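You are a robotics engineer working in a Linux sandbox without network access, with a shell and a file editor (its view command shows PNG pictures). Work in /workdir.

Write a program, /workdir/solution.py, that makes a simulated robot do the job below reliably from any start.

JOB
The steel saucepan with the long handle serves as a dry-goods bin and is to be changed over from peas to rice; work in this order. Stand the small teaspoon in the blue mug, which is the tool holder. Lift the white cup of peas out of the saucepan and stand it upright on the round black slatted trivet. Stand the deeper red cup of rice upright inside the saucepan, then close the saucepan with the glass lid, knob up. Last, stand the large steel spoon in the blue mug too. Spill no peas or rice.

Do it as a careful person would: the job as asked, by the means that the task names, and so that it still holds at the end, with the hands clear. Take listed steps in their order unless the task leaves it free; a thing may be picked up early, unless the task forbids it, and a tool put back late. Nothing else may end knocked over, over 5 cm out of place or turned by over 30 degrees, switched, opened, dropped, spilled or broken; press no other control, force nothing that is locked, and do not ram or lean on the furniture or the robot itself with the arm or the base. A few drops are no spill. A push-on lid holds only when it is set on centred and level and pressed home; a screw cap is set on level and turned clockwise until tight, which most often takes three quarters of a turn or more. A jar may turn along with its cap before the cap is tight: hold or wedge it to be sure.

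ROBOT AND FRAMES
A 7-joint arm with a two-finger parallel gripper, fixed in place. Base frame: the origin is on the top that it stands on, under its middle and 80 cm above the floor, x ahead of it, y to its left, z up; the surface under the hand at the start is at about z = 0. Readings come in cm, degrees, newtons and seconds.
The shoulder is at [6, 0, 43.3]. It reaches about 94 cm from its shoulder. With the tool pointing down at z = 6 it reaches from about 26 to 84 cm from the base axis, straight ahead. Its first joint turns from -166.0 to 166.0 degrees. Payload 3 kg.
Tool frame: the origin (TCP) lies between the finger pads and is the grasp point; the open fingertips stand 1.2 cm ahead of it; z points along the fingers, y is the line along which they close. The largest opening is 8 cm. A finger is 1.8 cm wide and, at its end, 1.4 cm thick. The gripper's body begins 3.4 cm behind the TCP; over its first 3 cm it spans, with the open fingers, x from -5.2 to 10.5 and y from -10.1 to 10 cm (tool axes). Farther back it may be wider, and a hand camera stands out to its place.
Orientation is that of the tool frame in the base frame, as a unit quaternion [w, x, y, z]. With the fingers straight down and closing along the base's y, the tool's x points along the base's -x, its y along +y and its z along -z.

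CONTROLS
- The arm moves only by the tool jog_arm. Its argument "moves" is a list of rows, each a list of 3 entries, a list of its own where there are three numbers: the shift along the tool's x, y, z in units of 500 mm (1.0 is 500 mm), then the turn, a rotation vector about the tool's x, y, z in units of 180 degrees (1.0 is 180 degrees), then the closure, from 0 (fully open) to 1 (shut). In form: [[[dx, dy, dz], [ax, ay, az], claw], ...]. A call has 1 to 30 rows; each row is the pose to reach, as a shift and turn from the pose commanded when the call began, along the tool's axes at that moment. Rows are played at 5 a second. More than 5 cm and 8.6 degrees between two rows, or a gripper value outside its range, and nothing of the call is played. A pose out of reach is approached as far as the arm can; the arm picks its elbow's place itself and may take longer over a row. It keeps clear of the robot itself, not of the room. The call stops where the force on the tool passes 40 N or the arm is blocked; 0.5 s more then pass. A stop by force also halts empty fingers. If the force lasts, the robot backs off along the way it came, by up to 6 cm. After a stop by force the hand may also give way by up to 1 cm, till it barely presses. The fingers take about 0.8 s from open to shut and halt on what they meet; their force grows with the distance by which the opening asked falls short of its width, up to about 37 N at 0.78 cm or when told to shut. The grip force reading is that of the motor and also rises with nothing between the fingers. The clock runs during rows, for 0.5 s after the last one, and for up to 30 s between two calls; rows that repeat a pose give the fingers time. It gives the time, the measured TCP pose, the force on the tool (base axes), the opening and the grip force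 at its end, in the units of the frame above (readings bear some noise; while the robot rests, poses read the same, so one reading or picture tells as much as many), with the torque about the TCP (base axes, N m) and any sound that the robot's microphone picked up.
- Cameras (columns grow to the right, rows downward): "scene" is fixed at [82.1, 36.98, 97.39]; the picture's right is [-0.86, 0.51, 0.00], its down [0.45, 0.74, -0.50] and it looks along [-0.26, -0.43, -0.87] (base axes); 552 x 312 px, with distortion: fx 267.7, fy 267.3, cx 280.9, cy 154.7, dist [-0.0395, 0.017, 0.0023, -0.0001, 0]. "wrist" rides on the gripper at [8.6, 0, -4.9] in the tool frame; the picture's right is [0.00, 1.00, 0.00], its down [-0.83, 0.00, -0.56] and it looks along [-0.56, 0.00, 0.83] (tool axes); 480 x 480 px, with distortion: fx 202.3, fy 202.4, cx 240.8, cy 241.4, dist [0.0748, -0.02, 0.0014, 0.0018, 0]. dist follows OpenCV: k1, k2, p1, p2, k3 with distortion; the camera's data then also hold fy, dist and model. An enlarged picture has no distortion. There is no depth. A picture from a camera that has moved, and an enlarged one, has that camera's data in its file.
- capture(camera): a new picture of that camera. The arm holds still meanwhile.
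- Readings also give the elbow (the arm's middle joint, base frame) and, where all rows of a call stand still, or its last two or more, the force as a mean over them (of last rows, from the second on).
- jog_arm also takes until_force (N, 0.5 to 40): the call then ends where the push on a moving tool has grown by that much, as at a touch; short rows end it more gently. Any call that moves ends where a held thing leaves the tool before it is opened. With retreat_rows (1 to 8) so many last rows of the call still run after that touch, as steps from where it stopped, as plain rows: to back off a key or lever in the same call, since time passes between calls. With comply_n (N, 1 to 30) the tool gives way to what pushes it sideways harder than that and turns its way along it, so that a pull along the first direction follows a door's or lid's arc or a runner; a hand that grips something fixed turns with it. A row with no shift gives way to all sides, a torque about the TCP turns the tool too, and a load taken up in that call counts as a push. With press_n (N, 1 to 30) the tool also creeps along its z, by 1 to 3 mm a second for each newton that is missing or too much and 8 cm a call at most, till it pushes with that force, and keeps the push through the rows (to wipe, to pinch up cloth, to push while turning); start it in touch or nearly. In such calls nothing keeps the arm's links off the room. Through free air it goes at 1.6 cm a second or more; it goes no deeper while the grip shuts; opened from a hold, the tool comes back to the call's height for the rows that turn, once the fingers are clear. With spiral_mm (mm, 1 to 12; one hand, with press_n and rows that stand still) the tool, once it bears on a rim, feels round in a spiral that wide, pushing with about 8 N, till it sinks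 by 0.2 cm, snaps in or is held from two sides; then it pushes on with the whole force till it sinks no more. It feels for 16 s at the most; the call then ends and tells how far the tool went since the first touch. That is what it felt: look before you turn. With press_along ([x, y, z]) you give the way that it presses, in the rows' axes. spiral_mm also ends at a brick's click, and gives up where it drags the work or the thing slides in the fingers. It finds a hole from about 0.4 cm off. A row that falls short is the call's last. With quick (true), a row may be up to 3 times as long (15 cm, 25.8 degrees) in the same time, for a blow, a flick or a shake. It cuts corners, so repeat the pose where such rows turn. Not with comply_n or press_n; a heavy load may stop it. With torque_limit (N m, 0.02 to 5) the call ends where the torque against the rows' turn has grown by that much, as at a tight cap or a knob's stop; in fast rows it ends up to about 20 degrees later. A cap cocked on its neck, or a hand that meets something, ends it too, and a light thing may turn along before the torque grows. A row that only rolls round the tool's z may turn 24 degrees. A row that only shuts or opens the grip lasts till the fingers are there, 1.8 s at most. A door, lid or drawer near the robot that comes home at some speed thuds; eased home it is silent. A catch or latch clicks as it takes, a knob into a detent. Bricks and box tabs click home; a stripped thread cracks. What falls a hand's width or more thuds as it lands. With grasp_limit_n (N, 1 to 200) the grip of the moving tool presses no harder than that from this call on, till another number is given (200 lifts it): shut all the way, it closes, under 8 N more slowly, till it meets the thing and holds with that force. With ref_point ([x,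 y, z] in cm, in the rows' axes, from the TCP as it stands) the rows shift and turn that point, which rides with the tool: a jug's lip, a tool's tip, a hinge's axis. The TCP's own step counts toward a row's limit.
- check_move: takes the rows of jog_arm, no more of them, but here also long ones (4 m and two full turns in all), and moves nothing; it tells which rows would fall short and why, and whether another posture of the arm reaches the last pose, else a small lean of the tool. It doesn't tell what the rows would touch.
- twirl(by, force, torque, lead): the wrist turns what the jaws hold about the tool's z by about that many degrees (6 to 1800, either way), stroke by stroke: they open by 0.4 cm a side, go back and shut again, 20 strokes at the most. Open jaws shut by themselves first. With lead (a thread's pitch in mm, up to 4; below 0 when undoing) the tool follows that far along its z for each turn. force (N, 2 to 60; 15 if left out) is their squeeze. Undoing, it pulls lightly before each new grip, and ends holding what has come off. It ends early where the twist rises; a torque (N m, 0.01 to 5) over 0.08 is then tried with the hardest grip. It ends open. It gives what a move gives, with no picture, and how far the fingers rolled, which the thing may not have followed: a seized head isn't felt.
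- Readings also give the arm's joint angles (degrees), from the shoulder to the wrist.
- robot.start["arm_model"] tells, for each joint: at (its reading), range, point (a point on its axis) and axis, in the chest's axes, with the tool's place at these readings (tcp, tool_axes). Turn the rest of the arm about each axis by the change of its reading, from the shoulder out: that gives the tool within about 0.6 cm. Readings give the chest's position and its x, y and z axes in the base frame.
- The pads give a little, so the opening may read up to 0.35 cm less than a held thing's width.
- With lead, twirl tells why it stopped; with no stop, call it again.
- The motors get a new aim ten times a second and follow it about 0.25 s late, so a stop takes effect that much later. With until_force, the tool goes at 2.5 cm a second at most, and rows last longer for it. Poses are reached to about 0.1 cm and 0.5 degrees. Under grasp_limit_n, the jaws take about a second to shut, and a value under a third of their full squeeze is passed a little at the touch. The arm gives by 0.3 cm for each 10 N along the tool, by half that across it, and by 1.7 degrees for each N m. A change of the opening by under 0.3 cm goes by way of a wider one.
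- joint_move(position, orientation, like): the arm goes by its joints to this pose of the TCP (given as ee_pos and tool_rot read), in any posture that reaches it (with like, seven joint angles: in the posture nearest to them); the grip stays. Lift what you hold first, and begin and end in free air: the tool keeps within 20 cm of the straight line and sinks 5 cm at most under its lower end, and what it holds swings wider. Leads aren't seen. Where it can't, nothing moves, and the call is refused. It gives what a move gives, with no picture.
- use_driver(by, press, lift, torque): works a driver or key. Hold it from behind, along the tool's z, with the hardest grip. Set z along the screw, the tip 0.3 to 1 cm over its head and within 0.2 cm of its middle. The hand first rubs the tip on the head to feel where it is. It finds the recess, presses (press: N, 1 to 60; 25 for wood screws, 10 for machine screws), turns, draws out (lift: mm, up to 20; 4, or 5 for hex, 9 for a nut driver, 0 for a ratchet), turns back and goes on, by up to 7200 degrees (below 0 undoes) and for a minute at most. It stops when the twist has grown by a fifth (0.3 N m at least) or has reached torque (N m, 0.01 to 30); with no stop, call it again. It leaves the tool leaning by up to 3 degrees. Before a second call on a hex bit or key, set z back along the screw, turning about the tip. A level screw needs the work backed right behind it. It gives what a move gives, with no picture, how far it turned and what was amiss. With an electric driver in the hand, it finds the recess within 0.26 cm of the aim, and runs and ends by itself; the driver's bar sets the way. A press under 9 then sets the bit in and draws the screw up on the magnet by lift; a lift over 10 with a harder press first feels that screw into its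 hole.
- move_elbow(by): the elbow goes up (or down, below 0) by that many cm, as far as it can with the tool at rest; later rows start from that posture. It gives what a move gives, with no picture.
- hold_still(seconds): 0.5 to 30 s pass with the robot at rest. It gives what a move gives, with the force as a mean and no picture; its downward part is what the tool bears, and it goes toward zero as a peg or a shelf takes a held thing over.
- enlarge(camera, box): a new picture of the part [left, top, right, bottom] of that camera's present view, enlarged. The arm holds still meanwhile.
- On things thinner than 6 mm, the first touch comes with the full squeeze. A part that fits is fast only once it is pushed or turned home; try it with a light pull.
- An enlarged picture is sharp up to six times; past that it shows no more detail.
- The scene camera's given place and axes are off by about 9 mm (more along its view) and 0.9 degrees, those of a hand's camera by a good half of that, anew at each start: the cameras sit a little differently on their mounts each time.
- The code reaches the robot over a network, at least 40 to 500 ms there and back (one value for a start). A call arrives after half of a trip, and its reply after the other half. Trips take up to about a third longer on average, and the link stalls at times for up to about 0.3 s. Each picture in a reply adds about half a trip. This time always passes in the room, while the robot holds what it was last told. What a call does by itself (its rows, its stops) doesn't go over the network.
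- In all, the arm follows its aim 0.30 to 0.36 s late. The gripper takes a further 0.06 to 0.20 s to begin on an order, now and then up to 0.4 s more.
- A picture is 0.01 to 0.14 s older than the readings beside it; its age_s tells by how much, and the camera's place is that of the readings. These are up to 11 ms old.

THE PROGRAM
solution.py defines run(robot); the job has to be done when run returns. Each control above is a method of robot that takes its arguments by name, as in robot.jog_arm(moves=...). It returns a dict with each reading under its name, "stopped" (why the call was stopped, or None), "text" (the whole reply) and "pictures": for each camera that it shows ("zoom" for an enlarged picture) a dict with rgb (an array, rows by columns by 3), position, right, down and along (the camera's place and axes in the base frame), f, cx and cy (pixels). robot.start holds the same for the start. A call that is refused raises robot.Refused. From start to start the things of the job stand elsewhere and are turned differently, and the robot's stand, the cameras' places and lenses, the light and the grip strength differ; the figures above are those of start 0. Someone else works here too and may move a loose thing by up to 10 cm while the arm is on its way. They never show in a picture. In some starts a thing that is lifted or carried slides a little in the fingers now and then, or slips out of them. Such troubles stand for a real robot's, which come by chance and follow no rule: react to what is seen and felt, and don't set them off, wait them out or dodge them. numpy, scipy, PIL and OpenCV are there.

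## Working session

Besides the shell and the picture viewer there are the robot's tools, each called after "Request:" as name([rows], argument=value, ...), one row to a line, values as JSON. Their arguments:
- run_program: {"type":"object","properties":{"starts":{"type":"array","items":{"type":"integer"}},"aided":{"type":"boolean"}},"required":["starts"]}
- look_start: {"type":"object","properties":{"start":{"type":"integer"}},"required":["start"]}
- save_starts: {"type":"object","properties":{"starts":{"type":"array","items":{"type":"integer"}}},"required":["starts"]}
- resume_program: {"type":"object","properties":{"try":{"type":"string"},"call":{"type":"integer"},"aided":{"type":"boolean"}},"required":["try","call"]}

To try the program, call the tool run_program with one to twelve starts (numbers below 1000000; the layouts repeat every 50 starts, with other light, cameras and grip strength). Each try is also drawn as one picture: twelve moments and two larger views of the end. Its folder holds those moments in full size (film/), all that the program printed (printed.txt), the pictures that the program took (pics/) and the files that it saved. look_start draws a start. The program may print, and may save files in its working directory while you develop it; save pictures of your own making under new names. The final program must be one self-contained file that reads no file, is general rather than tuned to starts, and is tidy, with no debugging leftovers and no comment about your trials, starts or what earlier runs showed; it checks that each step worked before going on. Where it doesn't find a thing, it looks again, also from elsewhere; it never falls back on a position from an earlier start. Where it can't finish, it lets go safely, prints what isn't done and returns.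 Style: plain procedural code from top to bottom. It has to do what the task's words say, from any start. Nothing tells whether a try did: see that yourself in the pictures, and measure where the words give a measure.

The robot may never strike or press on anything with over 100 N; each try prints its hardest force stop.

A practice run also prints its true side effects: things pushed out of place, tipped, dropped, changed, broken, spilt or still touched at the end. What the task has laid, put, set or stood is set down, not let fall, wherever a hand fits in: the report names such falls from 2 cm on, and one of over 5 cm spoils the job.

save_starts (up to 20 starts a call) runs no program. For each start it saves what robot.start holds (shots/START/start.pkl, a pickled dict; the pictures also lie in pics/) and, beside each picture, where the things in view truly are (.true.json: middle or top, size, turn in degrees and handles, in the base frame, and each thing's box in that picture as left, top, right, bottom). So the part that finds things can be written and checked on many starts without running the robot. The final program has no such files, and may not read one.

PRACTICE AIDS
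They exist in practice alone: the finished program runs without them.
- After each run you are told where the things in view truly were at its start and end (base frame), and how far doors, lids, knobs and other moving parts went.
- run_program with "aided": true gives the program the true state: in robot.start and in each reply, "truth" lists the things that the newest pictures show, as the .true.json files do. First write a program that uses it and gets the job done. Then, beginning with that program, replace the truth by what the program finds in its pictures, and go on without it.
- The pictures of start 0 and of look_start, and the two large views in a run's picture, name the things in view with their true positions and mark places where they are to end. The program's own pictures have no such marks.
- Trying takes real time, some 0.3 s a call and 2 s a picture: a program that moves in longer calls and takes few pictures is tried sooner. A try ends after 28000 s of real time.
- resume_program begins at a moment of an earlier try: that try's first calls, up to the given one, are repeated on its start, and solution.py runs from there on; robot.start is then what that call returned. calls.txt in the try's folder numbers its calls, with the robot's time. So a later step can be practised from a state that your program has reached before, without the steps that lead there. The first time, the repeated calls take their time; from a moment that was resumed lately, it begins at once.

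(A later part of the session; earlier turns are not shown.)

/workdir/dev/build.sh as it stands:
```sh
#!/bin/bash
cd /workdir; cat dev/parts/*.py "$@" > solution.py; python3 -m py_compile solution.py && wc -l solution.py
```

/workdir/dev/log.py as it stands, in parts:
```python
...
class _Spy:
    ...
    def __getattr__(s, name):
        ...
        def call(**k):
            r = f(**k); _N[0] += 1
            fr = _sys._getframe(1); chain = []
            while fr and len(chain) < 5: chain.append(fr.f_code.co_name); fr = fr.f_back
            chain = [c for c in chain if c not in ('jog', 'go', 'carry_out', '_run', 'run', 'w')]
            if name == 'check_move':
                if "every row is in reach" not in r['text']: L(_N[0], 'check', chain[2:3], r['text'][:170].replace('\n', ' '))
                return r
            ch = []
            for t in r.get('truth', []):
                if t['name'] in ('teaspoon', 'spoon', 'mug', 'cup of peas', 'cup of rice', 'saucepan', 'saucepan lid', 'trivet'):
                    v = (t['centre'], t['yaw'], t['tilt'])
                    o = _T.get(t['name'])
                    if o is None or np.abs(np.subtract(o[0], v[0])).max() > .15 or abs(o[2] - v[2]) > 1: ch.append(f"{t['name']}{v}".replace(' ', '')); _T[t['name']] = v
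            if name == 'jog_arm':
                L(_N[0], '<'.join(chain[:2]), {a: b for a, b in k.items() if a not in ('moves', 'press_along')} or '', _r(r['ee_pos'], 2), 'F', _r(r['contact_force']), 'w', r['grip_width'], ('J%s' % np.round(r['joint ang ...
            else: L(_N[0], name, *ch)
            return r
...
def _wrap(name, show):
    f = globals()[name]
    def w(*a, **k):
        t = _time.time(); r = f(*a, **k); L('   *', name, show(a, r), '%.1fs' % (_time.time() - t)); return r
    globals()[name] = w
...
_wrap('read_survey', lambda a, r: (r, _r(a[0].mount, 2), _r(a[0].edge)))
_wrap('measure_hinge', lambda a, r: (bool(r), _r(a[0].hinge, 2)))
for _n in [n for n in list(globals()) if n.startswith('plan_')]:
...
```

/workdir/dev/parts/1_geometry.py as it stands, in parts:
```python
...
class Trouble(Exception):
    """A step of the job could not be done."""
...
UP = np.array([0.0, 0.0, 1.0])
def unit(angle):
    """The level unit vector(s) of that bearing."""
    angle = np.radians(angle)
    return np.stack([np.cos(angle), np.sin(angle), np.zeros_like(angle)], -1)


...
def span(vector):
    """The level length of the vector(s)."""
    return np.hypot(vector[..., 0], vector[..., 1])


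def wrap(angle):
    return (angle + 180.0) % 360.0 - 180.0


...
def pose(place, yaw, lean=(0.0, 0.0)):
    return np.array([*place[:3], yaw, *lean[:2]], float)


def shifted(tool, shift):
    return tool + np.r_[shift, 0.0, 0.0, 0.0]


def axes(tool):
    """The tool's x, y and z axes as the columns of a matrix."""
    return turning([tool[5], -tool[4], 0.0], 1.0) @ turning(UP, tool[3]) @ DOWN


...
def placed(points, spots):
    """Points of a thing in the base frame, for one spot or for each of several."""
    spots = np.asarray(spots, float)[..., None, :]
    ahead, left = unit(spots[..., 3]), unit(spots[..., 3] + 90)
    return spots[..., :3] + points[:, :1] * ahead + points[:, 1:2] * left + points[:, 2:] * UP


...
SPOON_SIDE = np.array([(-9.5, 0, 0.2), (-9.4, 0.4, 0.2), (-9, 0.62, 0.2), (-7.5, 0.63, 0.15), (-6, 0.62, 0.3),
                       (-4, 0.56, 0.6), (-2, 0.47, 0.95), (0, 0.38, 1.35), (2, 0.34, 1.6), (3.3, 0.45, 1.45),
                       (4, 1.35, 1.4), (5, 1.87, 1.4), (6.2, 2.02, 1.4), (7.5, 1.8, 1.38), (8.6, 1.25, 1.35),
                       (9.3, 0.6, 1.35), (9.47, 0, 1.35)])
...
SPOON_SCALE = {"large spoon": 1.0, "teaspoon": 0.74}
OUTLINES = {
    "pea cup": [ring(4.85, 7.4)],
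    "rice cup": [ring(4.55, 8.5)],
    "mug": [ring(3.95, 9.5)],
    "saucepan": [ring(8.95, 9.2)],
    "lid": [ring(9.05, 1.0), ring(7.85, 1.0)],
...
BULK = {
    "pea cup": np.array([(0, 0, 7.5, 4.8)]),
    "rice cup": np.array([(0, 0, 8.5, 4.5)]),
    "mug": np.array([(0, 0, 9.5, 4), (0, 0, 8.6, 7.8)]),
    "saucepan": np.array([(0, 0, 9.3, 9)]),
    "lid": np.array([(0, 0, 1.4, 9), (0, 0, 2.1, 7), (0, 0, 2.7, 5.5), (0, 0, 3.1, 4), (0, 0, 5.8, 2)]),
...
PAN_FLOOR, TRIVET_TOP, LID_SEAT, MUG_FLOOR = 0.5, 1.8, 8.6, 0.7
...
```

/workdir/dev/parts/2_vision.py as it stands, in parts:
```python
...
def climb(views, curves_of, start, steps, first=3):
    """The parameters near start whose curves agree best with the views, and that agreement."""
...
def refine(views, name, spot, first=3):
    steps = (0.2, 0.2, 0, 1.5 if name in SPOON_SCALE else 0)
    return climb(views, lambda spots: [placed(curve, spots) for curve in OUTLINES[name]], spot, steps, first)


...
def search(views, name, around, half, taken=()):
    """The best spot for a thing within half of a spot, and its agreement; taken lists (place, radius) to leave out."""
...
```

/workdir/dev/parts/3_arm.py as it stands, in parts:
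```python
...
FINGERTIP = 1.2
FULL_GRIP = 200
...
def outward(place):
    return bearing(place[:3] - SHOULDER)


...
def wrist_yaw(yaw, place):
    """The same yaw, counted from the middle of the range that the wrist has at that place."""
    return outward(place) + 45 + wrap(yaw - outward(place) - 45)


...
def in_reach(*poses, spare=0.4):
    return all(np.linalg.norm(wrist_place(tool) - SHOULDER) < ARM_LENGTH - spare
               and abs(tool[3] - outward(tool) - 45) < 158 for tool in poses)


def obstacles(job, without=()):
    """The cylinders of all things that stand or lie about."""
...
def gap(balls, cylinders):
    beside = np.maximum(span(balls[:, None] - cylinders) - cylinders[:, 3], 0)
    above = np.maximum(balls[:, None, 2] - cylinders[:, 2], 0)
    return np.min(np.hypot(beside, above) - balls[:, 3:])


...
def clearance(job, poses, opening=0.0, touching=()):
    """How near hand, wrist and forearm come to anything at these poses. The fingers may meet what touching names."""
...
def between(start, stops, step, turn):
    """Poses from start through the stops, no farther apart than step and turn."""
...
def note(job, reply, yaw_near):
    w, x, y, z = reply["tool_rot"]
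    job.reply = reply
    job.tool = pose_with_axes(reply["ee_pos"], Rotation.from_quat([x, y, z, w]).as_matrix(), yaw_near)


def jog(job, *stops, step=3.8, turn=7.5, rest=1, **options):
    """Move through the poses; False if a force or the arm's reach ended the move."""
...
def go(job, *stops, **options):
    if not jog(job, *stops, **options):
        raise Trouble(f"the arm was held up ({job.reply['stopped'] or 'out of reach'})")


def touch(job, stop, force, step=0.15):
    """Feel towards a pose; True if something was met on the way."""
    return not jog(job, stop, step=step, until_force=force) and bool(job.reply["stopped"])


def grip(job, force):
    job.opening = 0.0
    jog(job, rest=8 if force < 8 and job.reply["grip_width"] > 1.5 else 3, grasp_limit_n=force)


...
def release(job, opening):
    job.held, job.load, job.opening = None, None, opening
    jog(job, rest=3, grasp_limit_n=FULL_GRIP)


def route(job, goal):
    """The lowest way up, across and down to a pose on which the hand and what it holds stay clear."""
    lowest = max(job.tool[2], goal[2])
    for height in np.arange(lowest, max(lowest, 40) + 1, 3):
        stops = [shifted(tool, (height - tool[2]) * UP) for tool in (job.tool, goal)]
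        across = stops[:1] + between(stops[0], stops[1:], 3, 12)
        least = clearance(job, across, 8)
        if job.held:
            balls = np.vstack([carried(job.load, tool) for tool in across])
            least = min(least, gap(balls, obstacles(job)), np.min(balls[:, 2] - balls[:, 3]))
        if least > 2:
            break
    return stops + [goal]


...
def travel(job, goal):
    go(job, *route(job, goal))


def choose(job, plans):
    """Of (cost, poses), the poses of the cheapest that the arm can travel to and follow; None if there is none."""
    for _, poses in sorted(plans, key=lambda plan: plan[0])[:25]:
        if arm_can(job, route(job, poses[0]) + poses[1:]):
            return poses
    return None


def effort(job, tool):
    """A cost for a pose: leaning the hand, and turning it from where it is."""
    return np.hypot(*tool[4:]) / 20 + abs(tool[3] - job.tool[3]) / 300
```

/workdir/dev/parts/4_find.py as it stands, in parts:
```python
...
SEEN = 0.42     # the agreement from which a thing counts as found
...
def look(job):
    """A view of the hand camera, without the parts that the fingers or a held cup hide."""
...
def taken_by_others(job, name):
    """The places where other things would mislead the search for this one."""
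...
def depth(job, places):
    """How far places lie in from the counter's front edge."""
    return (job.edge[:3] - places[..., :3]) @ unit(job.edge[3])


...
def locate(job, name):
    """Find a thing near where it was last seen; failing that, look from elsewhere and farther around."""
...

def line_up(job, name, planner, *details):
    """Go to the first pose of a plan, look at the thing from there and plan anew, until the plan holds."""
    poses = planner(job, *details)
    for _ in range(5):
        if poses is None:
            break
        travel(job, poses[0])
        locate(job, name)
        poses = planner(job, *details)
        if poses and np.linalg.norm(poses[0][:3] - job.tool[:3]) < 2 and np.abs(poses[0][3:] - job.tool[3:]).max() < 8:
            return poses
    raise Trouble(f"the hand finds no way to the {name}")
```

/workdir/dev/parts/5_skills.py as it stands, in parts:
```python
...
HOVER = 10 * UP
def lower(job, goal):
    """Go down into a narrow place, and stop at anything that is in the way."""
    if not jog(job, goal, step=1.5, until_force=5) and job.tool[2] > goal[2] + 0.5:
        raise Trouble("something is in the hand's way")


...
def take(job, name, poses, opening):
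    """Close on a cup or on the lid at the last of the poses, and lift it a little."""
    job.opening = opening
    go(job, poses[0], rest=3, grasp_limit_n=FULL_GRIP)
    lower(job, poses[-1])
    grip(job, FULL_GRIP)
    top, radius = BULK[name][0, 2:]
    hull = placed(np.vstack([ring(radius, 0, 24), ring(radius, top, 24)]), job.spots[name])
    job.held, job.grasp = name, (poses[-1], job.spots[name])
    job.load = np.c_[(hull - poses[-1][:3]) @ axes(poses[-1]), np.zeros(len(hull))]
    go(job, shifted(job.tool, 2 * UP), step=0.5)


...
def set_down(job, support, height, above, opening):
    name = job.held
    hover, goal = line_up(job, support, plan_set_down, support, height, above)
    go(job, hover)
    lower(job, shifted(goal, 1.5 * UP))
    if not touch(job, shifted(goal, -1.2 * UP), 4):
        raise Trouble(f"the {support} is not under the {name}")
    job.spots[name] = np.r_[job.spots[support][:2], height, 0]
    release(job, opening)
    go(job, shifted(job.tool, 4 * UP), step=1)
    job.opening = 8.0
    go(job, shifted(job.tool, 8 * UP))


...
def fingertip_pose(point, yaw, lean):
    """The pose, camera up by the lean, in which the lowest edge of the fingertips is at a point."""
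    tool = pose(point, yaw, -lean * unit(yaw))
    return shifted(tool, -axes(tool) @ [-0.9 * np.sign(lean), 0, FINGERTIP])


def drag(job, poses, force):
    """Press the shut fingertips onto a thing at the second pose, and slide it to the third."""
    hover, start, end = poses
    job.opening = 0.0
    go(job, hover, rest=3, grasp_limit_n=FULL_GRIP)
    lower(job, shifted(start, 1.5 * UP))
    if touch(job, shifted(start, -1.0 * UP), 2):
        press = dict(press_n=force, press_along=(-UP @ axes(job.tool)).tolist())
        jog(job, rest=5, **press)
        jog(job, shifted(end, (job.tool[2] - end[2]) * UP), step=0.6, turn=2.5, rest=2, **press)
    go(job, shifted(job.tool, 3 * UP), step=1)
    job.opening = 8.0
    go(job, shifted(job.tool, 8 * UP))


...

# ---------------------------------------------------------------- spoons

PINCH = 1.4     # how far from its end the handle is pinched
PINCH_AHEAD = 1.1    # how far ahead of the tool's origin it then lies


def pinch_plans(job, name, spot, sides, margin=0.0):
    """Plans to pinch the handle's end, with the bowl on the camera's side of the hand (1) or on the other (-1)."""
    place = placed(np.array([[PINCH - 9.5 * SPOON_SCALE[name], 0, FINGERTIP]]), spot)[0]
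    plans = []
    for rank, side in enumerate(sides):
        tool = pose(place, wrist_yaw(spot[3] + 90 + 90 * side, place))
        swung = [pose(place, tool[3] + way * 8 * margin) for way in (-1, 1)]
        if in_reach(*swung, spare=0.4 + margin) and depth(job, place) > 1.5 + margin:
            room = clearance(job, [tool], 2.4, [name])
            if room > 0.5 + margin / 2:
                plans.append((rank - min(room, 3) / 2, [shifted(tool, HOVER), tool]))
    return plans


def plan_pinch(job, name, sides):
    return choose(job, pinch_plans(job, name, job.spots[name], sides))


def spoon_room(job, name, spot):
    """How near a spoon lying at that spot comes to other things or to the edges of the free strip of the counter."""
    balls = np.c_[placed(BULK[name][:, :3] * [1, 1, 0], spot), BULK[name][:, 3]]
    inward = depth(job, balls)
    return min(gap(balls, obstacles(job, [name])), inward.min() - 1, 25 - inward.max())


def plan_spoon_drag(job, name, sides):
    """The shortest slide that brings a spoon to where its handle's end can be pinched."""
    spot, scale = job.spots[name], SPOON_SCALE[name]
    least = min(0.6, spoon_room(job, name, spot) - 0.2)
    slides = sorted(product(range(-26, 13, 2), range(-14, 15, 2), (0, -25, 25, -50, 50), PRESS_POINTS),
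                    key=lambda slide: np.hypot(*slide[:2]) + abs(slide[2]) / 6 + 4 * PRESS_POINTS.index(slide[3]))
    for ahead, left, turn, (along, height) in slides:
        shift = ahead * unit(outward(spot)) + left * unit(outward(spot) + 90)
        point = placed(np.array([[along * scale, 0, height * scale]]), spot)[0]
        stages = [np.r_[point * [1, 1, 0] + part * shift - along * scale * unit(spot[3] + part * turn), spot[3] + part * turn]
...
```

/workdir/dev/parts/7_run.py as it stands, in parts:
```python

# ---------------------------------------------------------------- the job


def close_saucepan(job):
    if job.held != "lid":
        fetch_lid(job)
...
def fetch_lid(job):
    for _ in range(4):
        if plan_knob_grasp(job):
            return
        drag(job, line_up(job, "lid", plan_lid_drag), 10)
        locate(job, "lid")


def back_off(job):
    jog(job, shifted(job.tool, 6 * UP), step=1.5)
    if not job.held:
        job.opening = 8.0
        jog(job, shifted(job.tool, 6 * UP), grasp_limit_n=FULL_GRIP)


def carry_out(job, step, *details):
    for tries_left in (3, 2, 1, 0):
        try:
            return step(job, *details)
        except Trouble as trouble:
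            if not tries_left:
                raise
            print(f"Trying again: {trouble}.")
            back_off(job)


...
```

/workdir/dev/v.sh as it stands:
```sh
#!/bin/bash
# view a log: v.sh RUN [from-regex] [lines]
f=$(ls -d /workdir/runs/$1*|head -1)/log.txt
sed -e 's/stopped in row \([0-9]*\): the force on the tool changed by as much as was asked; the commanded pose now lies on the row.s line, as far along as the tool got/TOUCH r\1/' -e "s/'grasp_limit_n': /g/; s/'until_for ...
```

```bash
cd /workdir
python3 - <<'EOF'
import re
def sub(p, a, b, n=1):
    s=open(p).read(); assert s.count(a)>=1, (p,a); open(p,'w').write(s.replace(a,b) if n==0 else s.replace(a,b,n))
A,F,S,R='dev/parts/3_arm.py','dev/parts/4_find.py','dev/parts/5_skills.py','dev/parts/7_run.py'
sub(A,'''def grip(job, force):
    job.opening = 0.0
    jog(job, rest=8 if force < 8 and job.reply["grip_width"] > 1.5 else 3, grasp_limit_n=force)
''','''def grip(job, force=FULL_GRIP):
    job.opening = 0.0
    jog(job, rest=3, grasp_limit_n=force)
''')
sub(A,'''    go(job, *route(job, goal))
''','''    go(job, *route(job, goal))
    note(job, job.robot.move_elbow(by=30), goal[3])
''')
sub(A,'''def route(job, goal):''','''def withdraw(job, shift):
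    """Take the fingers out of a narrow place, then open them and rise."""
    go(job, shifted(job.tool, shift), step=1)
    job.opening = 8.0
    go(job, shifted(job.tool, 8 * UP))


def route(job, goal):''')
sub(F,'''def line_up(job''','''def check_unmoved(job, name):
    """A last look from close by, before the hand acts on where a thing was seen."""
    views, spot = [look(job)], job.spots[name]
    found, score = search(views, name, spot, 11, taken_by_others(job, name))
    if span(found - spot) > 1 and score > max(SEEN, refine(views, name, spot)[1]) + 0.1:
        job.spots[name] = found
        raise Trouble(f"the {name} has moved")


def line_up(job''')
s=open(S).read()
s=s.replace('''    lower(job, poses[-1])
    grip(job, FULL_GRIP)
''','''    lower(job, poses[-1])
    check_unmoved(job, name)
    grip(job)
''')
s=s.replace('''    lower(job, shifted(goal, 1.5 * UP))
    if not touch''','''    lower(job, shifted(goal, 1.5 * UP))
    check_unmoved(job, support)
    if not touch''')
s=s.replace('''    go(job, shifted(job.tool, 4 * UP), step=1)
    job.opening = 8.0
    go(job, shifted(job.tool, 8 * UP))
''','''    withdraw(job, 4 * UP)
''')
s=s.replace('''    go(job, shifted(job.tool, 3 * UP), step=1)
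    job.opening = 8.0
    go(job, shifted(job.tool, 8 * UP))
''','''    withdraw(job, 3 * UP)
''')
s=s.replace('''def drag(job, poses, force):
    """Press the shut fingertips onto a thing at the second pose, and slide it to the third."""
    hover, start, end = poses
''','''def drag(job, name, force, planner, *details):
    """Press the shut fingertips onto a thing and slide it."""
    hover, start, end = line_up(job, name, planner, *details)
''').replace('''    lower(job, shifted(start, 1.5 * UP))
''','''    lower(job, shifted(start, 1.5 * UP))
    check_unmoved(job, name)
''').replace('''    withdraw(job, 3 * UP)
''','''    withdraw(job, 3 * UP)
    locate(job, name)
''')
s=s[:s.index('# ---------------------------------------------------------------- spoons')]+'''# ---------------------------------------------------------------- spoons

PINCH_AHEAD = 1.1    # how far ahead of the tool's origin a handle lies that is pinched on the counter
PRESS_POINTS = [(6.2, 0.7), (-6.5, 0.3)]    # along the large spoon, and height: in the bowl or on the handle

# A hold on a spoon: the sides of the hand that the bowl may be on (1: the camera's), how far from its end the handle
# is pinched, and the angle to which it is raised.
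HOLDS_FOR_MUG = {"teaspoon": ((-1, 1), 2.8, 66), "large spoon": ((-1, 1), 3.5, 66)}


def pinch_plans(job, name, spot, hold, margin=0.0):
    sides, pinch, _ = hold
    place = placed(np.array([[pinch - 9.5 * SPOON_SCALE[name], 0, FINGERTIP]]), spot)[0]
    plans = []
    for rank, side in enumerate(sides):
        tool = pose(place, wrist_yaw(spot[3] + 90 + 90 * side, place))
        swung = [pose(place, tool[3] + way * 8 * margin) for way in (-1, 1)]
        if in_reach(*swung, spare=0.4 + margin) and depth(job, place) > 1.5 + margin:
            room = clearance(job, [tool], 2.4, [name])
            if room > 0.5 + margin / 2:
                plans.append((rank - min(room, 3) / 2, [shifted(tool, HOVER), tool]))
    return plans


def plan_pinch(job, name, hold):
    return choose(job, pinch_plans(job, name, job.spots[name], hold))


def spoon_room(job, name, spot):
    """How near a spoon lying at that spot comes to other things or to the edges of the free strip of the counter."""
    balls = np.c_[placed(BULK[name][:, :3] * [1, 1, 0], spot), BULK[name][:, 3]]
    inward = depth(job, balls)
    return min(gap(balls, obstacles(job, [name])), inward.min() - 1, 25 - inward.max())


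def plan_spoon_drag(job, name, hold):
    """The shortest slide that brings a spoon to where its handle can be pinched."""
    spot, scale = job.spots[name], SPOON_SCALE[name]
    least = min(0.6, spoon_room(job, name, spot) - 0.2)
    slides = sorted(product(range(-26, 13, 2), range(-14, 15, 2), (0, -25, 25, -50, 50), PRESS_POINTS),
                    key=lambda slide: np.hypot(*slide[:2]) + abs(slide[2]) / 6 + 4 * PRESS_POINTS.index(slide[3]))
    for ahead, left, turn, (along, height) in slides:
        shift = ahead * unit(outward(spot)) + left * unit(outward(spot) + 90)
        point = placed(np.array([[along * scale, 0, height * scale]]), spot)[0]
        stages = [np.r_[point * [1, 1, 0] + part * shift - along * scale * unit(spot[3] + part * turn), spot[3] + part * turn]
                  for part in np.linspace(1, 0.1, 10)]
        if (depth(job, point) < 2 or spoon_room(job, name, stages[0]) < 1 or not pinch_plans(job, name, stages[0], hold, 1.5)
                or any(spoon_room(job, name, stage) < least for stage in stages)):
            continue
        plans = []
        for yaw, lean in product(outward(point) + np.arange(-90, 196, 15), (0, 20, 32)):
            start, end = fingertip_pose(point, yaw, lean), fingertip_pose(point + shift, yaw + turn, lean)
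            if in_reach(start, end):
                room = clearance(job, [start] + between(start, [end], 4, 15), 0, [name])
                if room > 0.5:
                    plans.append((effort(job, start) - min(room, 2), [shifted(start, HOVER), start, end]))
        poses = choose(job, plans)
        if poses:
            return poses
    return None


def held_points(job, points, hinges):
    """Points of the held spoon in the tool frame. A hinge is its angle from level, the place of the pinch and its skew."""
    hinges = np.asarray(hinges, float)[..., None, :]
    along, above = points[:, 0] + 9.5 * SPOON_SCALE[job.held] - hinges[..., 1], points[:, 2] - 0.1
    cos, sin = np.cos(np.radians(hinges[..., 0])), np.sin(np.radians(hinges[..., 0]))
    return np.stack([job.side * (along * cos + above * sin), points[:, 1] + along * np.radians(hinges[..., 2]),
                     PINCH_AHEAD + along * sin - above * cos], -1)


def hanging_depth(job, hinges):
    """How far the held spoon reaches ahead of the tool's origin."""
    return held_points(job, OUTLINES[job.held][0], hinges)[..., 2].max(-1)


def set_hinge(job, hinge):
    job.hinge = np.array(hinge, float)
    job.load = np.c_[held_points(job, BULK[job.held][:, :3] * [1, 1, 0.5], hinge), BULK[job.held][:, 3]]


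def measure_hinge(job, view):
    """See how the spoon sits in the fingers."""
    edge, frame = OUTLINES[job.held][0][15:-15], axes(job.tool)
    hinge, score = climb([view], lambda hinges: [job.tool[:3] + held_points(job, edge, hinges) @ frame.T],
                         job.hinge, (2.5, 0.12 if job.side > 0 else 0, 0.4), 9)
    if score > SEEN:
        set_hinge(job, hinge)
    return score > SEEN


def pinch_lightly(job, name):
    """Close on a handle so lightly that the spoon can swing in the fingers."""
    grip(job)
    width = job.reply["grip_width"] + 0.12
    for _ in range(12 if width > SPOON_SCALE[name] else 0):
        for job.opening in (width + 0.6, width):
            jog(job, rest=3)
        if 1.3 < job.reply["finger_force"] < 3.8:
            return
        width += min(job.reply["finger_force"] - 2.5, 5) / 70
    release(job, 2.4)
    raise Trouble(f"the handle of the {name} is not between the fingers")


def take_spoon(job, name, hold):
    """Pinch the handle, raise it with the bowl left on the counter, and hold the spoon fast at that angle."""
    for _ in range(4):
        if plan_pinch(job, name, hold):
            break
        drag(job, name, 4, plan_spoon_drag, name, hold)
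    hover, low = line_up(job, name, plan_pinch, name, hold)
    job.opening = 2.4
    go(job, hover, rest=3, grasp_limit_n=FULL_GRIP)
    lower(job, shifted(low, 0.8 * UP))
    check_unmoved(job, name)
    touch(job, shifted(low, -0.6 * UP), 2)
    pinch_lightly(job, name)
    job.held, job.side, low = name, 1 if abs(wrap(low[3] - job.spots[name][3])) > 90 else -1, job.tool
    set_hinge(job, [hold[2], hold[1], 0])
    rise = hanging_depth(job, job.hinge) - PINCH_AHEAD
    go(job, shifted(low, rise * UP), step=0.8, rest=3)
    grip(job)
    if not measure_hinge(job, look(job)):
        touch(job, shifted(job.tool, -1.2 * UP), 2)
    if job.tool[2] < low[2] + rise - 1 or abs(job.hinge[0] - hold[2]) > 15:
        grip(job, 1)
        touch(job, low, 10, 0.5)
        release(job, 2.4)
        raise Trouble(f"the {name} did not swing down in the fingers")
    go(job, shifted(job.tool, 2 * UP))


def plan_into_mug(job, aside):
    """Poses that lower the held spoon into the mug, its tip aside of the middle (outwards) and its handle leaning back."""
    mug = job.spots["mug"]
    tip = held_points(job, SPOON_SIDE[-1:] * SPOON_SCALE[job.held], job.hinge)[0]
    slant = np.degrees(np.arctan2(abs(tip[0]), tip[2] - PINCH_AHEAD))
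    plans = []
    for swing, tilt in product(range(-90, 91, 15), (4, 8, 12, 16, 20)):
        heading = outward(mug) + swing
        tool = pose(mug, wrist_yaw(heading + 90 - 90 * job.side, mug), (slant + tilt) * unit(heading))
        tool[:3] += aside * unit(heading) + MUG_FLOOR * UP - axes(tool) @ tip
        if in_reach(tool, shifted(tool, -1.5 * UP)) and clearance(job, [tool], 3, ["mug"]) > 0.5:
            above = 11 + 5 * len(job.in_mug)
            plans.append((abs(swing) / 30 + abs(tilt - 7) / 4, [shifted(tool, above * UP), tool]))
    return choose(job, plans)


def stand_spoon(job, name, aside):
    if job.held != name:
        take_spoon(job, name, HOLDS_FOR_MUG[name])
    line_up(job, "mug", plan_into_mug, aside)
    measure_hinge(job, look(job))
    poses = plan_into_mug(job, aside)
    if poses is None:
        raise Trouble("the hand finds no way to the mug")
    go(job, poses[0])
    if not touch(job, shifted(poses[1], -2.5 * UP), 2, 0.4) or job.tool[2] > poses[1][2] + 1.5:
        raise Trouble(f"the {name} does not go down onto the mug's floor")
    check_unmoved(job, "mug")
    release(job, 3.0)
    job.in_mug.append(name)
    del job.spots[name]
    withdraw(job, -4 * axes(job.tool)[:, 2])
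    locate(job, "mug")
'''
open(S,'w').write(s)
sub(R,'''        drag(job, line_up(job, "lid", plan_lid_drag), 10)
        locate(job, "lid")
''','''        drag(job, "lid", 10, plan_lid_drag)
''')
sub(R,'''    jog(job, shifted(job.tool, 6 * UP), step=1.5)
    if not job.held:
        job.opening = 8.0
        jog(job, shifted(job.tool, 6 * UP), grasp_limit_n=FULL_GRIP)
''','''    if job.tool[2] < 30:
        jog(job, shifted(job.tool, 6 * UP), step=1.5)
    if not job.held:
        job.opening = 8.0
        jog(job, shifted(job.tool, (6 if job.tool[2] < 20 else 0) * UP), grasp_limit_n=FULL_GRIP)
''')
sub(R,'''    for tries_left in (3, 2, 1, 0):
        try:
            return step(job, *details)
        except Trouble as trouble:
            if not tries_left:
                raise
            print(f"Trying again: {trouble}.")
            back_off(job)
''','''    for attempt in range(1, TRIES + 1):
        try:
            if attempt > 1:
                back_off(job)
            return step(job, *details)
        except Trouble as trouble:
            if attempt == TRIES:
                raise
            print(f"Trying again: {trouble}.")
''')
sub(R,'''------ the job

''','''------ the job

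TRIES = 10

''')
sub('dev/log.py',"_wrap('measure_hinge'","_wrap('climb', lambda a, r: 0) if 0 else 0\n_wrap('measure_hinge'")
sub('dev/log.py',"""'w', r['grip_width'],""","""'w', r['grip_width'], ('f%.1f' % r['finger_force'] if 0.4 < r['finger_force'] < 30 else ''),""")
EOF
cat > dev/q.sh <<'EOF'
#!/bin/bash
# compact view of a log: q.sh RUN [from-regex] [lines] [width]
/workdir/dev/v.sh "$1" "${2:-read_survey}" 2000 ${4:-170} | grep -v -E 'plan_.*\[\[|check \[|move_elbow$|^[0-9]* (travel|withdraw|back_off|pinch_lightly)[^(JO]*$' | sed -E 's/ F \[[^]]*\]//; s/<[a-z_]*//; s/ [0-9.]*s$//; s/stopped in row [0-9]*: //; s/; the commanded pose is now the measured one//' | head -${3:-70}
EOF
chmod +x dev/q.sh; dev/build.sh dev/log.py
```

```text
1024 solution.py
```

Request:
run_program(starts=[9,26], aided=true)

```text
start 9: the program ran to its end; ended at 669 s after 343 calls; force stops 0; side effects: dessert spoon was dropped, not set down; picture: runs/035_start9/film.png
truly, at the start (base frame, cm): teaspoon middle [69.3, 5.9, 0.7], turned 62.0 degrees; mug middle [75.0, -22.8, 4.8], turned -90.0 degrees; cup of peas middle [57.0, -19.0, 4.3], turned 180.0 degrees; trivet middle [40.0, 3.0, 0.9], turned 180.0 degrees; cup of rice middle [39.3, -18.4, 4.3], turned -130.0 degrees; saucepan middle [57.0, -27.3, 4.9], turned -90.0 degrees; saucepan lid middle [89.3, 1.6, 2.9], turned -174.0 degrees; spoon middle [55.2, 2.9, 0.9], turned 78.0 degrees
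truly, at the end (base frame, cm): teaspoon middle [72.2, -20.2, 7.5], turned -17.0 degrees; mug middle [75.0, -22.8, 4.8], turned -90.0 degrees; cup of peas middle [40.0, 3.2, 5.6], turned 179.0 degrees; trivet middle [40.0, 3.0, 0.9], turned 180.0 degrees; cup of rice middle [56.9, -18.9, 4.8], turned -118.0 degrees; saucepan middle [57.0, -27.3, 4.9], turned -90.0 degrees; saucepan lid middle [57.0, -19.1, 12.0], turned 141.0 degrees; spoon middle [83.9, -19.9, 2.9], turned 52.0 degrees
truly, parts that move: right pot cupboard door turns from 0 (shut) to 108 (open) degrees: 0 at the start, 0 to 0 on the way, 0 at the end; left pot cupboard door turns from 0 (shut) to 108 (open) degrees: 0 at the start, 0 to 0 on the way, 0 at the end; left burner knob turns from 0 (shut) to 160 (open) degrees: 0 at the start, 0 to 0 on the way, 0 at the end
Trying again: the hand finds no way to the mug.
Trying again: the hand finds no way to the mug.
Trying again: the hand finds no way to the mug.
Trying again: the large spoon slipped out of the fingers.
Trying again: the hand finds no way to the large spoon.
Trying again: the hand finds no way to the large spoon.
Trying again: the hand finds no way to the large spoon.
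Trying again: the hand finds no way to the large spoon.
Trying again: the hand finds no way to the large spoon.
Stopped: the hand finds no way to the large spoon. Not done: large spoon into the mug.

start 26: the program ran to its end; ended at 707 s after 390 calls; force stops 1, the hardest at 40 N; side effects: none; picture: runs/035_start26/film.png
truly, at the start (base frame, cm): teaspoon middle [50.7, 8.1, 0.7], turned 10.0 degrees; mug middle [71.3, -22.6, 4.8], turned 91.0 degrees; cup of peas middle [57.0, -19.0, 4.3], turned 180.0 degrees; trivet middle [25.9, 3.4, 0.9], turned -23.0 degrees; cup of rice middle [39.3, -23.2, 4.3], turned -23.0 degrees; saucepan middle [57.0, -27.3, 4.9], turned -90.0 degrees; saucepan lid middle [91.7, -1.3, 2.9], turned 6.0 degrees; spoon middle [72.2, 2.4, 0.9], turned 74.0 degrees; aluminium pot middle [15.0, -41.5, 18.4], turned -180.0 degrees; left burner knob middle [15.0, -18.9, 5.1], turned to 0.0 degrees (shut 0.0, open 160.0); quail egg middle [12.9, -46.3, 20.3], turned -171.0 degrees; burner cap middle [15.0, -41.5, 10.8], turned 180.0 degrees; pan support middle [13.7, -41.5, 11.0], turned 180.0 degrees; skimmer middle [6.3, -38.5, 24.2], turned 149.0 degrees; pestle middle [45.0, -55.0, 1.9], turned -180.0 degrees
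truly, at the end (base frame, cm): teaspoon middle [72.5, -25.0, 6.7], turned 159.0 degrees; mug middle [71.3, -22.6, 4.8], turned 91.0 degrees; cup of peas middle [26.1, 3.3, 5.6], turned 135.0 degrees; trivet middle [25.9, 3.4, 0.9], turned -23.0 degrees; cup of rice middle [57.0, -19.0, 4.8], turned -9.0 degrees; saucepan middle [57.0, -27.3, 4.9], turned -90.0 degrees; saucepan lid middle [57.2, -18.9, 12.0], turned -23.0 degrees; spoon middle [69.6, -1.1, 0.9], turned 74.0 degrees; mortar middle [75.0, -38.0, 4.3], turned 180.0 degrees; garlic bulb middle [88.0, -21.0, 4.4], turned -160.0 degrees; steel bowl middle [65.0, -52.0, 4.3], turned 180.0 degrees; carrot middle [98.0, -31.0, 3.4], turned -172.0 degrees; peeled quail egg middle [88.8, -43.3, 1.7], turned 0.0 degrees; wooden board middle [98.0, -25.0, 0.9], turned -178.0 degrees; peeled quail egg middle [88.8, -46.7, 1.7], turned -17.0 degrees; peeled quail egg middle [93.2, -43.3, 1.7], turned -162.0 degrees
truly, parts that move: left burner knob turns from 0 (shut) to 160 (open) degrees: 0 at the start, 0 to 0 on the way, 0 at the end
Trying again: the teaspoon slipped out of the fingers.
Trying again: the large spoon slipped out of the fingers.
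Trying again: the large spoon slipped out of the fingers.
Trying again: the large spoon slipped out of the fingers.
Trying again: the hand finds no way to the large spoon.
Trying again: the large spoon slipped out of the fingers.
Trying again: the large spoon slipped out of the fingers.
Trying again: the large spoon slipped out of the fingers.
Trying again: the large spoon slipped out of the fingers.
Trying again: the arm was held up (stopped in row 4: the held thing left the tool; the commanded pose is now the measured one).
```

```bash
cd /workdir && dev/q.sh 035_start9 read_survey 200 150 | awk '/lid/||f{f=1;print}' | head -75
```

```text
 * search ('lid',[89.21,1.6,0.0,0.0],0.72)
107 take {g200} [89.28,1.58,14.85] w 7.0 
108 lower {u5} [89.23,1.57,4.95] w 7.0 
 * search ('lid',[89.28,1.55,0.0,0.0],0.42)
110 grip {g200} [89.25,1.57,4.98] w 3.97 
111 take [89.3,1.53,6.91] w 3.97 saucepanlid([89.4,1.5,4.9],-174.0,0)
116 travel [56.81,-19.18,18.71] w 3.97 J[-140,-40,130,132,77,14,-208] saucepanlid([56.8,-19.2,16.7],141.0,0)
 * search ('saucepan',[56.82,-19.05,0.0,0.0],0.57)
120 set_down [56.86,-19.02,18.53] w 3.97 saucepanlid([56.9,-19.1,16.5],141.0,0)
121 lower {u5} [57.02,-18.97,14.96] w 3.97 saucepanlid([57.0,-19.0,12.9],141.0,0)
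 * search ('saucepan',[56.39,-17.5,0.0,0.0],0.32)
123 touch {u4} [56.98,-19.0,14.04] w 3.97 TOUCH r11 saucepanlid([57.0,-19.1,12.0],141.0,0)
124 release {g200} [56.98,-19.0,14.03] w 7.01 
 * search ('lid',[56.97,-19.2,8.6,0.0],0.43)
 * plan_pinch None
129 travel [56.6,9.18,11.81] w 8.0 J[-119,-44,135,127,61,34,-161] 
 * search ('large spoon',[55.14,2.89,0.0,78.12],0.7)
133 drag {g200} [56.48,8.88,12.08] w 0.01 
134 lower {u5} [56.18,8.99,3.55] w 0.01 
 * search ('large spoon',[55.06,3.04,0.0,77.31],0.53)
136 touch {u2} [56.39,8.94,2.19] w 0.01 TOUCH r12 
137 drag {p4} [56.44,8.94,2.14] w 0.01 
138 drag {p4} [58.31,9.07,2.13] w 0.01 spoon([57.1,3.0,0.9],78.0,1)
139 withdraw [58.33,9.09,4.81] w 0.01 spoon([57.1,3.0,0.9],78.0,4)
 * search ('large spoon',[57.09,2.97,0.0,77.38],0.68)
144 travel [56.83,2.02,12.89] w 7.99 J[-112,-57,119,127,76,49,-37] 
145 travel [55.76,-2.94,11.15] w 7.99 J[-114,-64,117,128,83,54,49] 
 * search ('large spoon',[57.16,3.09,0.0,77.5],0.71)
149 take_spoon {g200} [55.84,-2.79,11.23] w 2.37 
150 lower {u5} [55.9,-2.89,2.1] w 2.37 
 * search ('large spoon',[57.11,2.84,0.0,77.88],0.57)
152 touch {u2} [55.87,-2.73,1.24] w 2.36 TOUCH r9 
153 grip {g200} [55.83,-2.72,1.27] w 1.05 
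154 pinch_lightly [55.84,-2.73,1.27] w 1.76 spoon([57.0,3.0,0.9],78.0,0)
158 take_spoon [55.69,-2.61,14.74] w 1.18 f2.7 spoon([56.3,0.4,8.1],78.0,61)
159 grip {g200} [55.69,-2.61,14.74] w 1.07 
 * measure_hinge (True,[62.88,3.53,0.15])
161 take_spoon [55.75,-2.64,16.76] w 1.07 spoon([56.4,0.3,10.1],78.0,61)
163 travel [70.0,-17.05,36.1] w 1.07 J[-142,-24,129,120,50,17,-19] spoon([71.4,-16.6,29.0],40.0,93)
164 travel [73.13,-20.46,32.93] w 1.07 J[-149,-36,133,110,80,16,-58] spoon([75.0,-21.0,25.9],-16.0,101)
 * search ('mug',[78.25,-28.12,0.0,0.0],0.24)
168 travel [75.82,-18.35,32.5] w 1.07 J[-154,-52,127,78,21,67,-95] spoon([74.3,-23.2,27.3],-108.0,41)
169 travel [75.69,-18.49,22.13] w 1.07 J[-154,-61,129,81,28,58,-97] spoon([74.2,-23.4,16.9],-107.0,41)
 * search ('mug',[75.0,-20.94,0.0,0.0],0.62)
173 travel [73.47,-19.98,35.86] w 1.07 J[-141,-38,122,110,66,23,-53] spoon([74.7,-21.2,28.8],-59.0,96)
174 travel [73.16,-20.46,32.83] w 1.07 J[-145,-39,128,110,83,18,-58] spoon([75.1,-21.0,25.8],-15.0,101)
 * search ('mug',[78.27,-28.07,0.0,0.0],0.23)
178 travel [75.91,-17.97,32.46] w 1.07 J[-154,-52,128,78,20,67,-95] spoon([74.4,-22.8,27.2],-108.0,42)
179 travel [75.85,-18.28,22.07] w 1.07 J[-155,-61,129,80,27,58,-96] spoon([74.4,-23.1,16.8],-107.0,42)
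 * search ('mug',[75.0,-20.97,0.0,0.0],0.63)
183 travel [73.55,-20.19,35.79] w 1.07 J[-142,-37,123,110,64,23,-52] spoon([74.8,-21.4,28.7],-58.0,97)
184 travel [73.1,-20.44,33.02] w 1.07 J[-145,-39,127,110,84,19,-59] spoon([75.1,-21.0,26.0],-15.0,102)
 * search ('mug',[78.2,-28.09,0.0,0.0],0.24)
188 travel [75.86,-18.45,32.45] w 1.07 J[-154,-52,127,78,20,66,-95] spoon([74.4,-23.3,27.1],-108.0,42)
189 travel [75.77,-18.18,22.24] w 1.07 J[-154,-61,129,80,27,59,-96] spoon([74.3,-22.9,16.9],-107.0,43)
 * search ('mug',[75.0,-20.94,0.0,0.0],0.63)
193 travel [73.53,-20.22,35.95] w 1.07 J[-142,-38,122,110,66,23,-53] spoon([74.9,-21.4,28.8],-53.0,98)
194 travel [73.23,-20.31,32.77] w 1.07 J[-146,-38,128,110,84,18,-59] spoon([75.4,-20.9,25.8],-14.0,103)
 * search ('mug',[78.32,-28.02,0.0,0.0],0.23)
198 travel [74.22,-23.6,32.53] w 1.07 J[-163,-62,110,75,74,91,56] spoon([75.7,-19.0,26.9],73.0,44)
199 travel [74.09,-23.68,22.19] w 1.07 J[-164,-69,115,77,79,84,52] spoon([75.5,-19.0,16.6],72.0,45)
 * search ('mug',[74.95,-21.04,0.0,0.0],0.67)
203 travel [73.26,-21.01,35.73] w 1.07 J[-132,-57,102,108,91,45,-42] spoon([75.3,-20.8,28.6],15.0,99)
204 travel [73.11,-20.53,32.72] w 1.07 J[-132,-59,106,110,100,39,-58] spoon([75.4,-21.2,25.7],-15.0,104)
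 * search ('mug',[78.25,-28.07,0.0,0.0],0.23)
208 travel [75.84,-18.38,32.52] w 1.07 J[-154,-52,127,79,20,66,-95] spoon([74.4,-23.0,26.9],-107.0,45)
209 travel [75.75,-18.04,22.27] w 1.07 J[-154,-61,129,81,27,59,-96] spoon([74.3,-22.6,16.6],-107.0,45)
 * search ('mug',[74.97,-20.94,0.0,0.0],0.64)
213 back_off [75.86,-18.08,28.33] w 1.07 spoon([74.5,-22.6,22.6],-107.0,46)
215 travel [73.28,-20.47,35.72] w 1.07 J[-144,-35,126,110,75,19,-53] spoon([75.7,-21.2,28.7],-16.0,106)
216 travel [73.1,-20.38,32.76] w 1.07 J[-145,-38,128,110,83,19,-59] spoon([75.5,-21.1,25.8],-16.0,105)
 * search ('mug',[78.32,-28.06,0.0,0.0],0.23)
220 travel [75.84,-18.24,32.6] w 1.06 J[-154,-52,126,78,21,67,-96] spoon([74.4,-22.8,26.9],-107.0,46)
221 travel [75.83,-18.19,21.98] w 1.06 J[-154,-61,129,80,27,58,-96] spoon([74.4,-22.7,16.2],-107.0,46)
 * search ('mug',[75.0,-20.94,0.0,0.0],0.64)
```

```bash
cd /workdir && dev/v.sh 035_start26 read_survey 2000 230 | grep -B3 -E 'left the tool|its limit' | sed -E 's/ F \[[^]]*\]//; s/; the commanded pose is now the measured one//; s/stopped in//' | head -60
```

```text
 * measure_hinge (False,[66.0,2.8,0.0]) 0.0s
35 touch<take_spoon {u2} [46.87,7.27,9.91] w 0.77 teaspoon([49.4,7.7,5.4],10.0,51)
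36 grip<take_spoon {g1} [46.87,7.26,9.9] w 0.84 f3.3 
37 touch<take_spoon {u10} [46.64,7.33,5.34] w 0.0  row 12: the held thing left the tool teaspoon([49.0,7.7,0.7],11.0,0)
--
219 touch<take_spoon {u2} [70.75,-3.55,13.8] w 1.08 spoon([71.7,-0.1,7.6],74.0,55)
220 grip<take_spoon {g1} [70.75,-3.56,13.79] w 1.19 f4.1 
221 touch<take_spoon {u10} [70.62,-3.34,4.16] w 1.17 f3.2 spoon([72.2,2.2,2.3],74.0,13)
222 touch<take_spoon {u10} [70.73,-3.27,3.52] w 0.0 f10.8  row 4: the held thing left the tool spoon([72.1,1.9,0.9],74.0,0)
--
234 touch<take_spoon {u2} [70.61,-3.68,1.22] w 2.37 TOUCH r8 
235 grip<pinch_lightly {g200} [70.61,-3.68,1.23] w 1.06 
236 pinch_lightly<take_spoon [70.6,-3.68,1.23] w 1.77 
237 pinch_lightly<take_spoon [70.6,-3.68,1.22] w 2.73  row 1: the force on the tool passed its limit at 40 N (the readings are from after the stop) 
--
243 touch<take_spoon {u2} [70.61,-3.7,13.63] w 1.09 spoon([71.6,-0.3,7.6],74.0,55)
244 grip<take_spoon {g1} [70.61,-3.7,13.62] w 1.16 f4.0 
245 touch<take_spoon {u10} [70.5,-3.59,3.72] w 1.17 f4.0 spoon([72.0,1.7,2.0],74.0,10)
246 touch<take_spoon {u10} [70.56,-3.64,3.47] w 0.29  row 3: the held thing left the tool spoon([71.9,1.5,0.9],74.0,0)
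--
369 pinch_lightly<take_spoon [68.34,-6.75,1.25] w 1.68 
370 pinch_lightly<take_spoon [68.34,-6.75,1.25] w 1.73 
371 pinch_lightly<take_spoon [68.35,-6.75,1.25] w 1.13 f2.8 
372 take_spoon<stand_spoon [68.32,-6.71,2.88] w 1.07  row 4: the held thing left the tool spoon([69.6,-1.1,0.9],74.0,14)
```

```bash
cd /workdir && cat > dev/t_seat.py <<'EOF'

def run(robot):
    robot = _Spy(robot)
    job = SimpleNamespace(robot=robot, mount=np.zeros(6), spots={}, in_mug=[], held=None, load=None, opening=0)
    note(job, robot.start, 120)
    def S(t):
        r = robot.hold_still(seconds=.5); tr = {t['name']: (t['centre'], t['tilt']) for t in r['truth']}
        print(t, job.tool[:3].round(2), r['contact_force'], tr.get('saucepan lid'), tr.get('saucepan'))
    S('start')
    robot.enlarge(camera='scene', box=[220, 80, 340, 148])
    press = dict(press_n=4, press_along=(-UP @ axes(job.tool)).tolist())
    jog(job, rest=5, **press); S('press')
    p = job.tool
    for d in ((.4, 0), (.8, 0), (1.2, 0), (0, 0), (-.6, 0), (-1.2, 0), (0, 0), (0, .8), (0, -.8)):
        jog(job, np.r_[p[:2] + d, job.tool[2], p[3:]], step=.2, rest=3, **press); S(d)
EOF
dev/build.sh dev/log.py dev/t_seat.py; dev/v.sh 035_start9 read_survey 2000 230 | grep -E 'travel' | sed -E 's/ F \[[^]]*\]//' | cut -c1-90 | head -22
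```

```text
1039 solution.py
18 travel<line_up [68.26,1.84,37.98] w 7.99 
19 travel<line_up [67.05,2.21,11.27] w 7.99 
36 travel<line_up [71.24,-17.5,23.8] w 0.76 teaspoon([72.4,-17.5,18.7],39.0,92)
37 travel<line_up [71.62,-19.99,23.68] w 0.76 teaspoon([73.0,-20.4,18.6],-20.0,97)
52 travel<line_up [57.14,-14.4,17.36] w 7.98 
62 travel<line_up [40.1,7.83,13.72] w 0.27 cupofpeas([40.2,3.3,10.4],179.0,0)
75 travel<line_up [38.28,-2.54,20.87] w 8.01 
76 travel<line_up [36.62,-13.27,21.04] w 8.01 
77 travel<line_up [36.47,-15.12,17.38] w 8.01 J[-112,-33,107,161,84,27,53] 
87 travel<line_up [53.09,-17.08,19.13] w 0.34 J[-136,-34,122,136,60,30,59] cupofrice([56.6
101 travel<line_up [69.22,-8.5,19.99] w 8.01 J[-142,-43,134,113,56,33,-57] 
102 travel<line_up [85.97,-0.27,19.99] w 8.01 J[-148,-66,134,74,60,42,-181] 
103 travel<line_up [89.02,1.81,15.18] w 8.01 J[-154,-75,138,60,58,40,-204] 
116 travel<line_up [56.81,-19.18,18.71] w 3.97 J[-140,-40,130,132,77,14,-208] saucepanlid(
129 travel<line_up [56.6,9.18,11.81] w 8.0 J[-119,-44,135,127,61,34,-161] 
144 travel<line_up [56.83,2.02,12.89] w 7.99 J[-112,-57,119,127,76,49,-37] 
145 travel<line_up [55.76,-2.94,11.15] w 7.99 J[-114,-64,117,128,83,54,49] 
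163 travel<line_up [70.0,-17.05,36.1] w 1.07 J[-142,-24,129,120,50,17,-19] spoon([71.4,-16
164 travel<line_up [73.13,-20.46,32.93] w 1.07 J[-149,-36,133,110,80,16,-58] spoon([75.0,-
168 travel<locate [75.82,-18.35,32.5] w 1.07 J[-154,-52,127,78,21,67,-95] spoon([74.3,-23.
169 travel<locate [75.69,-18.49,22.13] w 1.07 J[-154,-61,129,81,28,58,-97] spoon([74.2,-23
173 travel<line_up [73.47,-19.98,35.86] w 1.07 J[-141,-38,122,110,66,23,-53] spoon([74.7,-
```

Request:
resume_program(try="035_start9", call=123, aided=true)

```text
start 9: the program crashed; ended at 235 s after 1 calls; force stops 0; side effects: saucepan lid is still touched; picture: runs/036_start9/film.png
truly, at the start (base frame, cm): teaspoon middle [69.3, 5.9, 0.7], turned 62.0 degrees; mug middle [75.0, -22.8, 4.8], turned -90.0 degrees; cup of peas middle [57.0, -19.0, 4.3], turned 180.0 degrees; trivet middle [40.0, 3.0, 0.9], turned 180.0 degrees; cup of rice middle [39.3, -18.4, 4.3], turned -130.0 degrees; saucepan middle [57.0, -27.3, 4.9], turned -90.0 degrees; saucepan lid middle [89.3, 1.6, 2.9], turned -174.0 degrees; spoon middle [55.2, 2.9, 0.9], turned 78.0 degrees
truly, at the end (base frame, cm): teaspoon middle [76.1, -21.1, 6.5], turned 167.0 degrees; mug middle [75.0, -22.8, 4.8], turned -90.0 degrees; cup of peas middle [40.0, 3.1, 5.6], turned 178.0 degrees; trivet middle [40.0, 3.0, 0.9], turned 180.0 degrees; cup of rice middle [56.9, -18.9, 4.8], turned -118.0 degrees; saucepan middle [57.0, -27.3, 4.9], turned -90.0 degrees; saucepan lid middle [57.0, -19.1, 12.0], turned 141.0 degrees; spoon middle [55.2, 2.9, 0.9], turned 78.0 degrees; mortar middle [75.0, -38.0, 4.3], turned 180.0 degrees; garlic bulb middle [88.0, -21.0, 4.4], turned -160.0 degrees; steel bowl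 middle [65.0, -52.0, 4.3], turned 180.0 degrees; pestle middle [45.0, -55.0, 1.9], turned 180.0 degrees; carrot middle [98.0, -31.0, 3.4], turned -172.0 degrees; peeled quail egg middle [88.8, -43.3, 1.7], turned 0.0 degrees; left burner knob middle [15.0, -18.9, 5.1], turned to 0.0 degrees (shut 0.0, open 160.0); wooden board middle [98.0, -25.0, 0.9], turned -178.0 degrees
truly, parts that move: right pot cupboard door turns from 0 (shut) to 108 (open) degrees: 0 at the start, 0 to 0 on the way, 0 at the end; left pot cupboard door turns from 0 (shut) to 108 (open) degrees: 0 at the start, 0 to 0 on the way, 0 at the end; left burner knob turns from 0 (shut) to 160 (open) degrees: 0 at the start, 0 to 0 on the way, 0 at the end
Traceback (most recent call last):
  File "solution.py", line 1033, in run
    S('start')
    ~^^^^^^^^^
  File "solution.py", line 1031, in S
    r = robot.hold_still(seconds=.5); tr = {t['name']: (t['centre'], t['tilt']) for t in r['truth']}
                                                                     ~^^^^^^^^
KeyError: 'tilt'
```

```bash
cd /workdir && sed -i "s/t\['tilt'\]) for t/t.get('tilt')) for t/; s/    robot.enlarge.*/    robot.enlarge(camera='wrist', box=[0, 150, 330, 480]); robot.capture(camera='scene')/" dev/t_seat.py && dev/build.sh dev/log.py dev/t_seat.py
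```

```text
1039 solution.py
```

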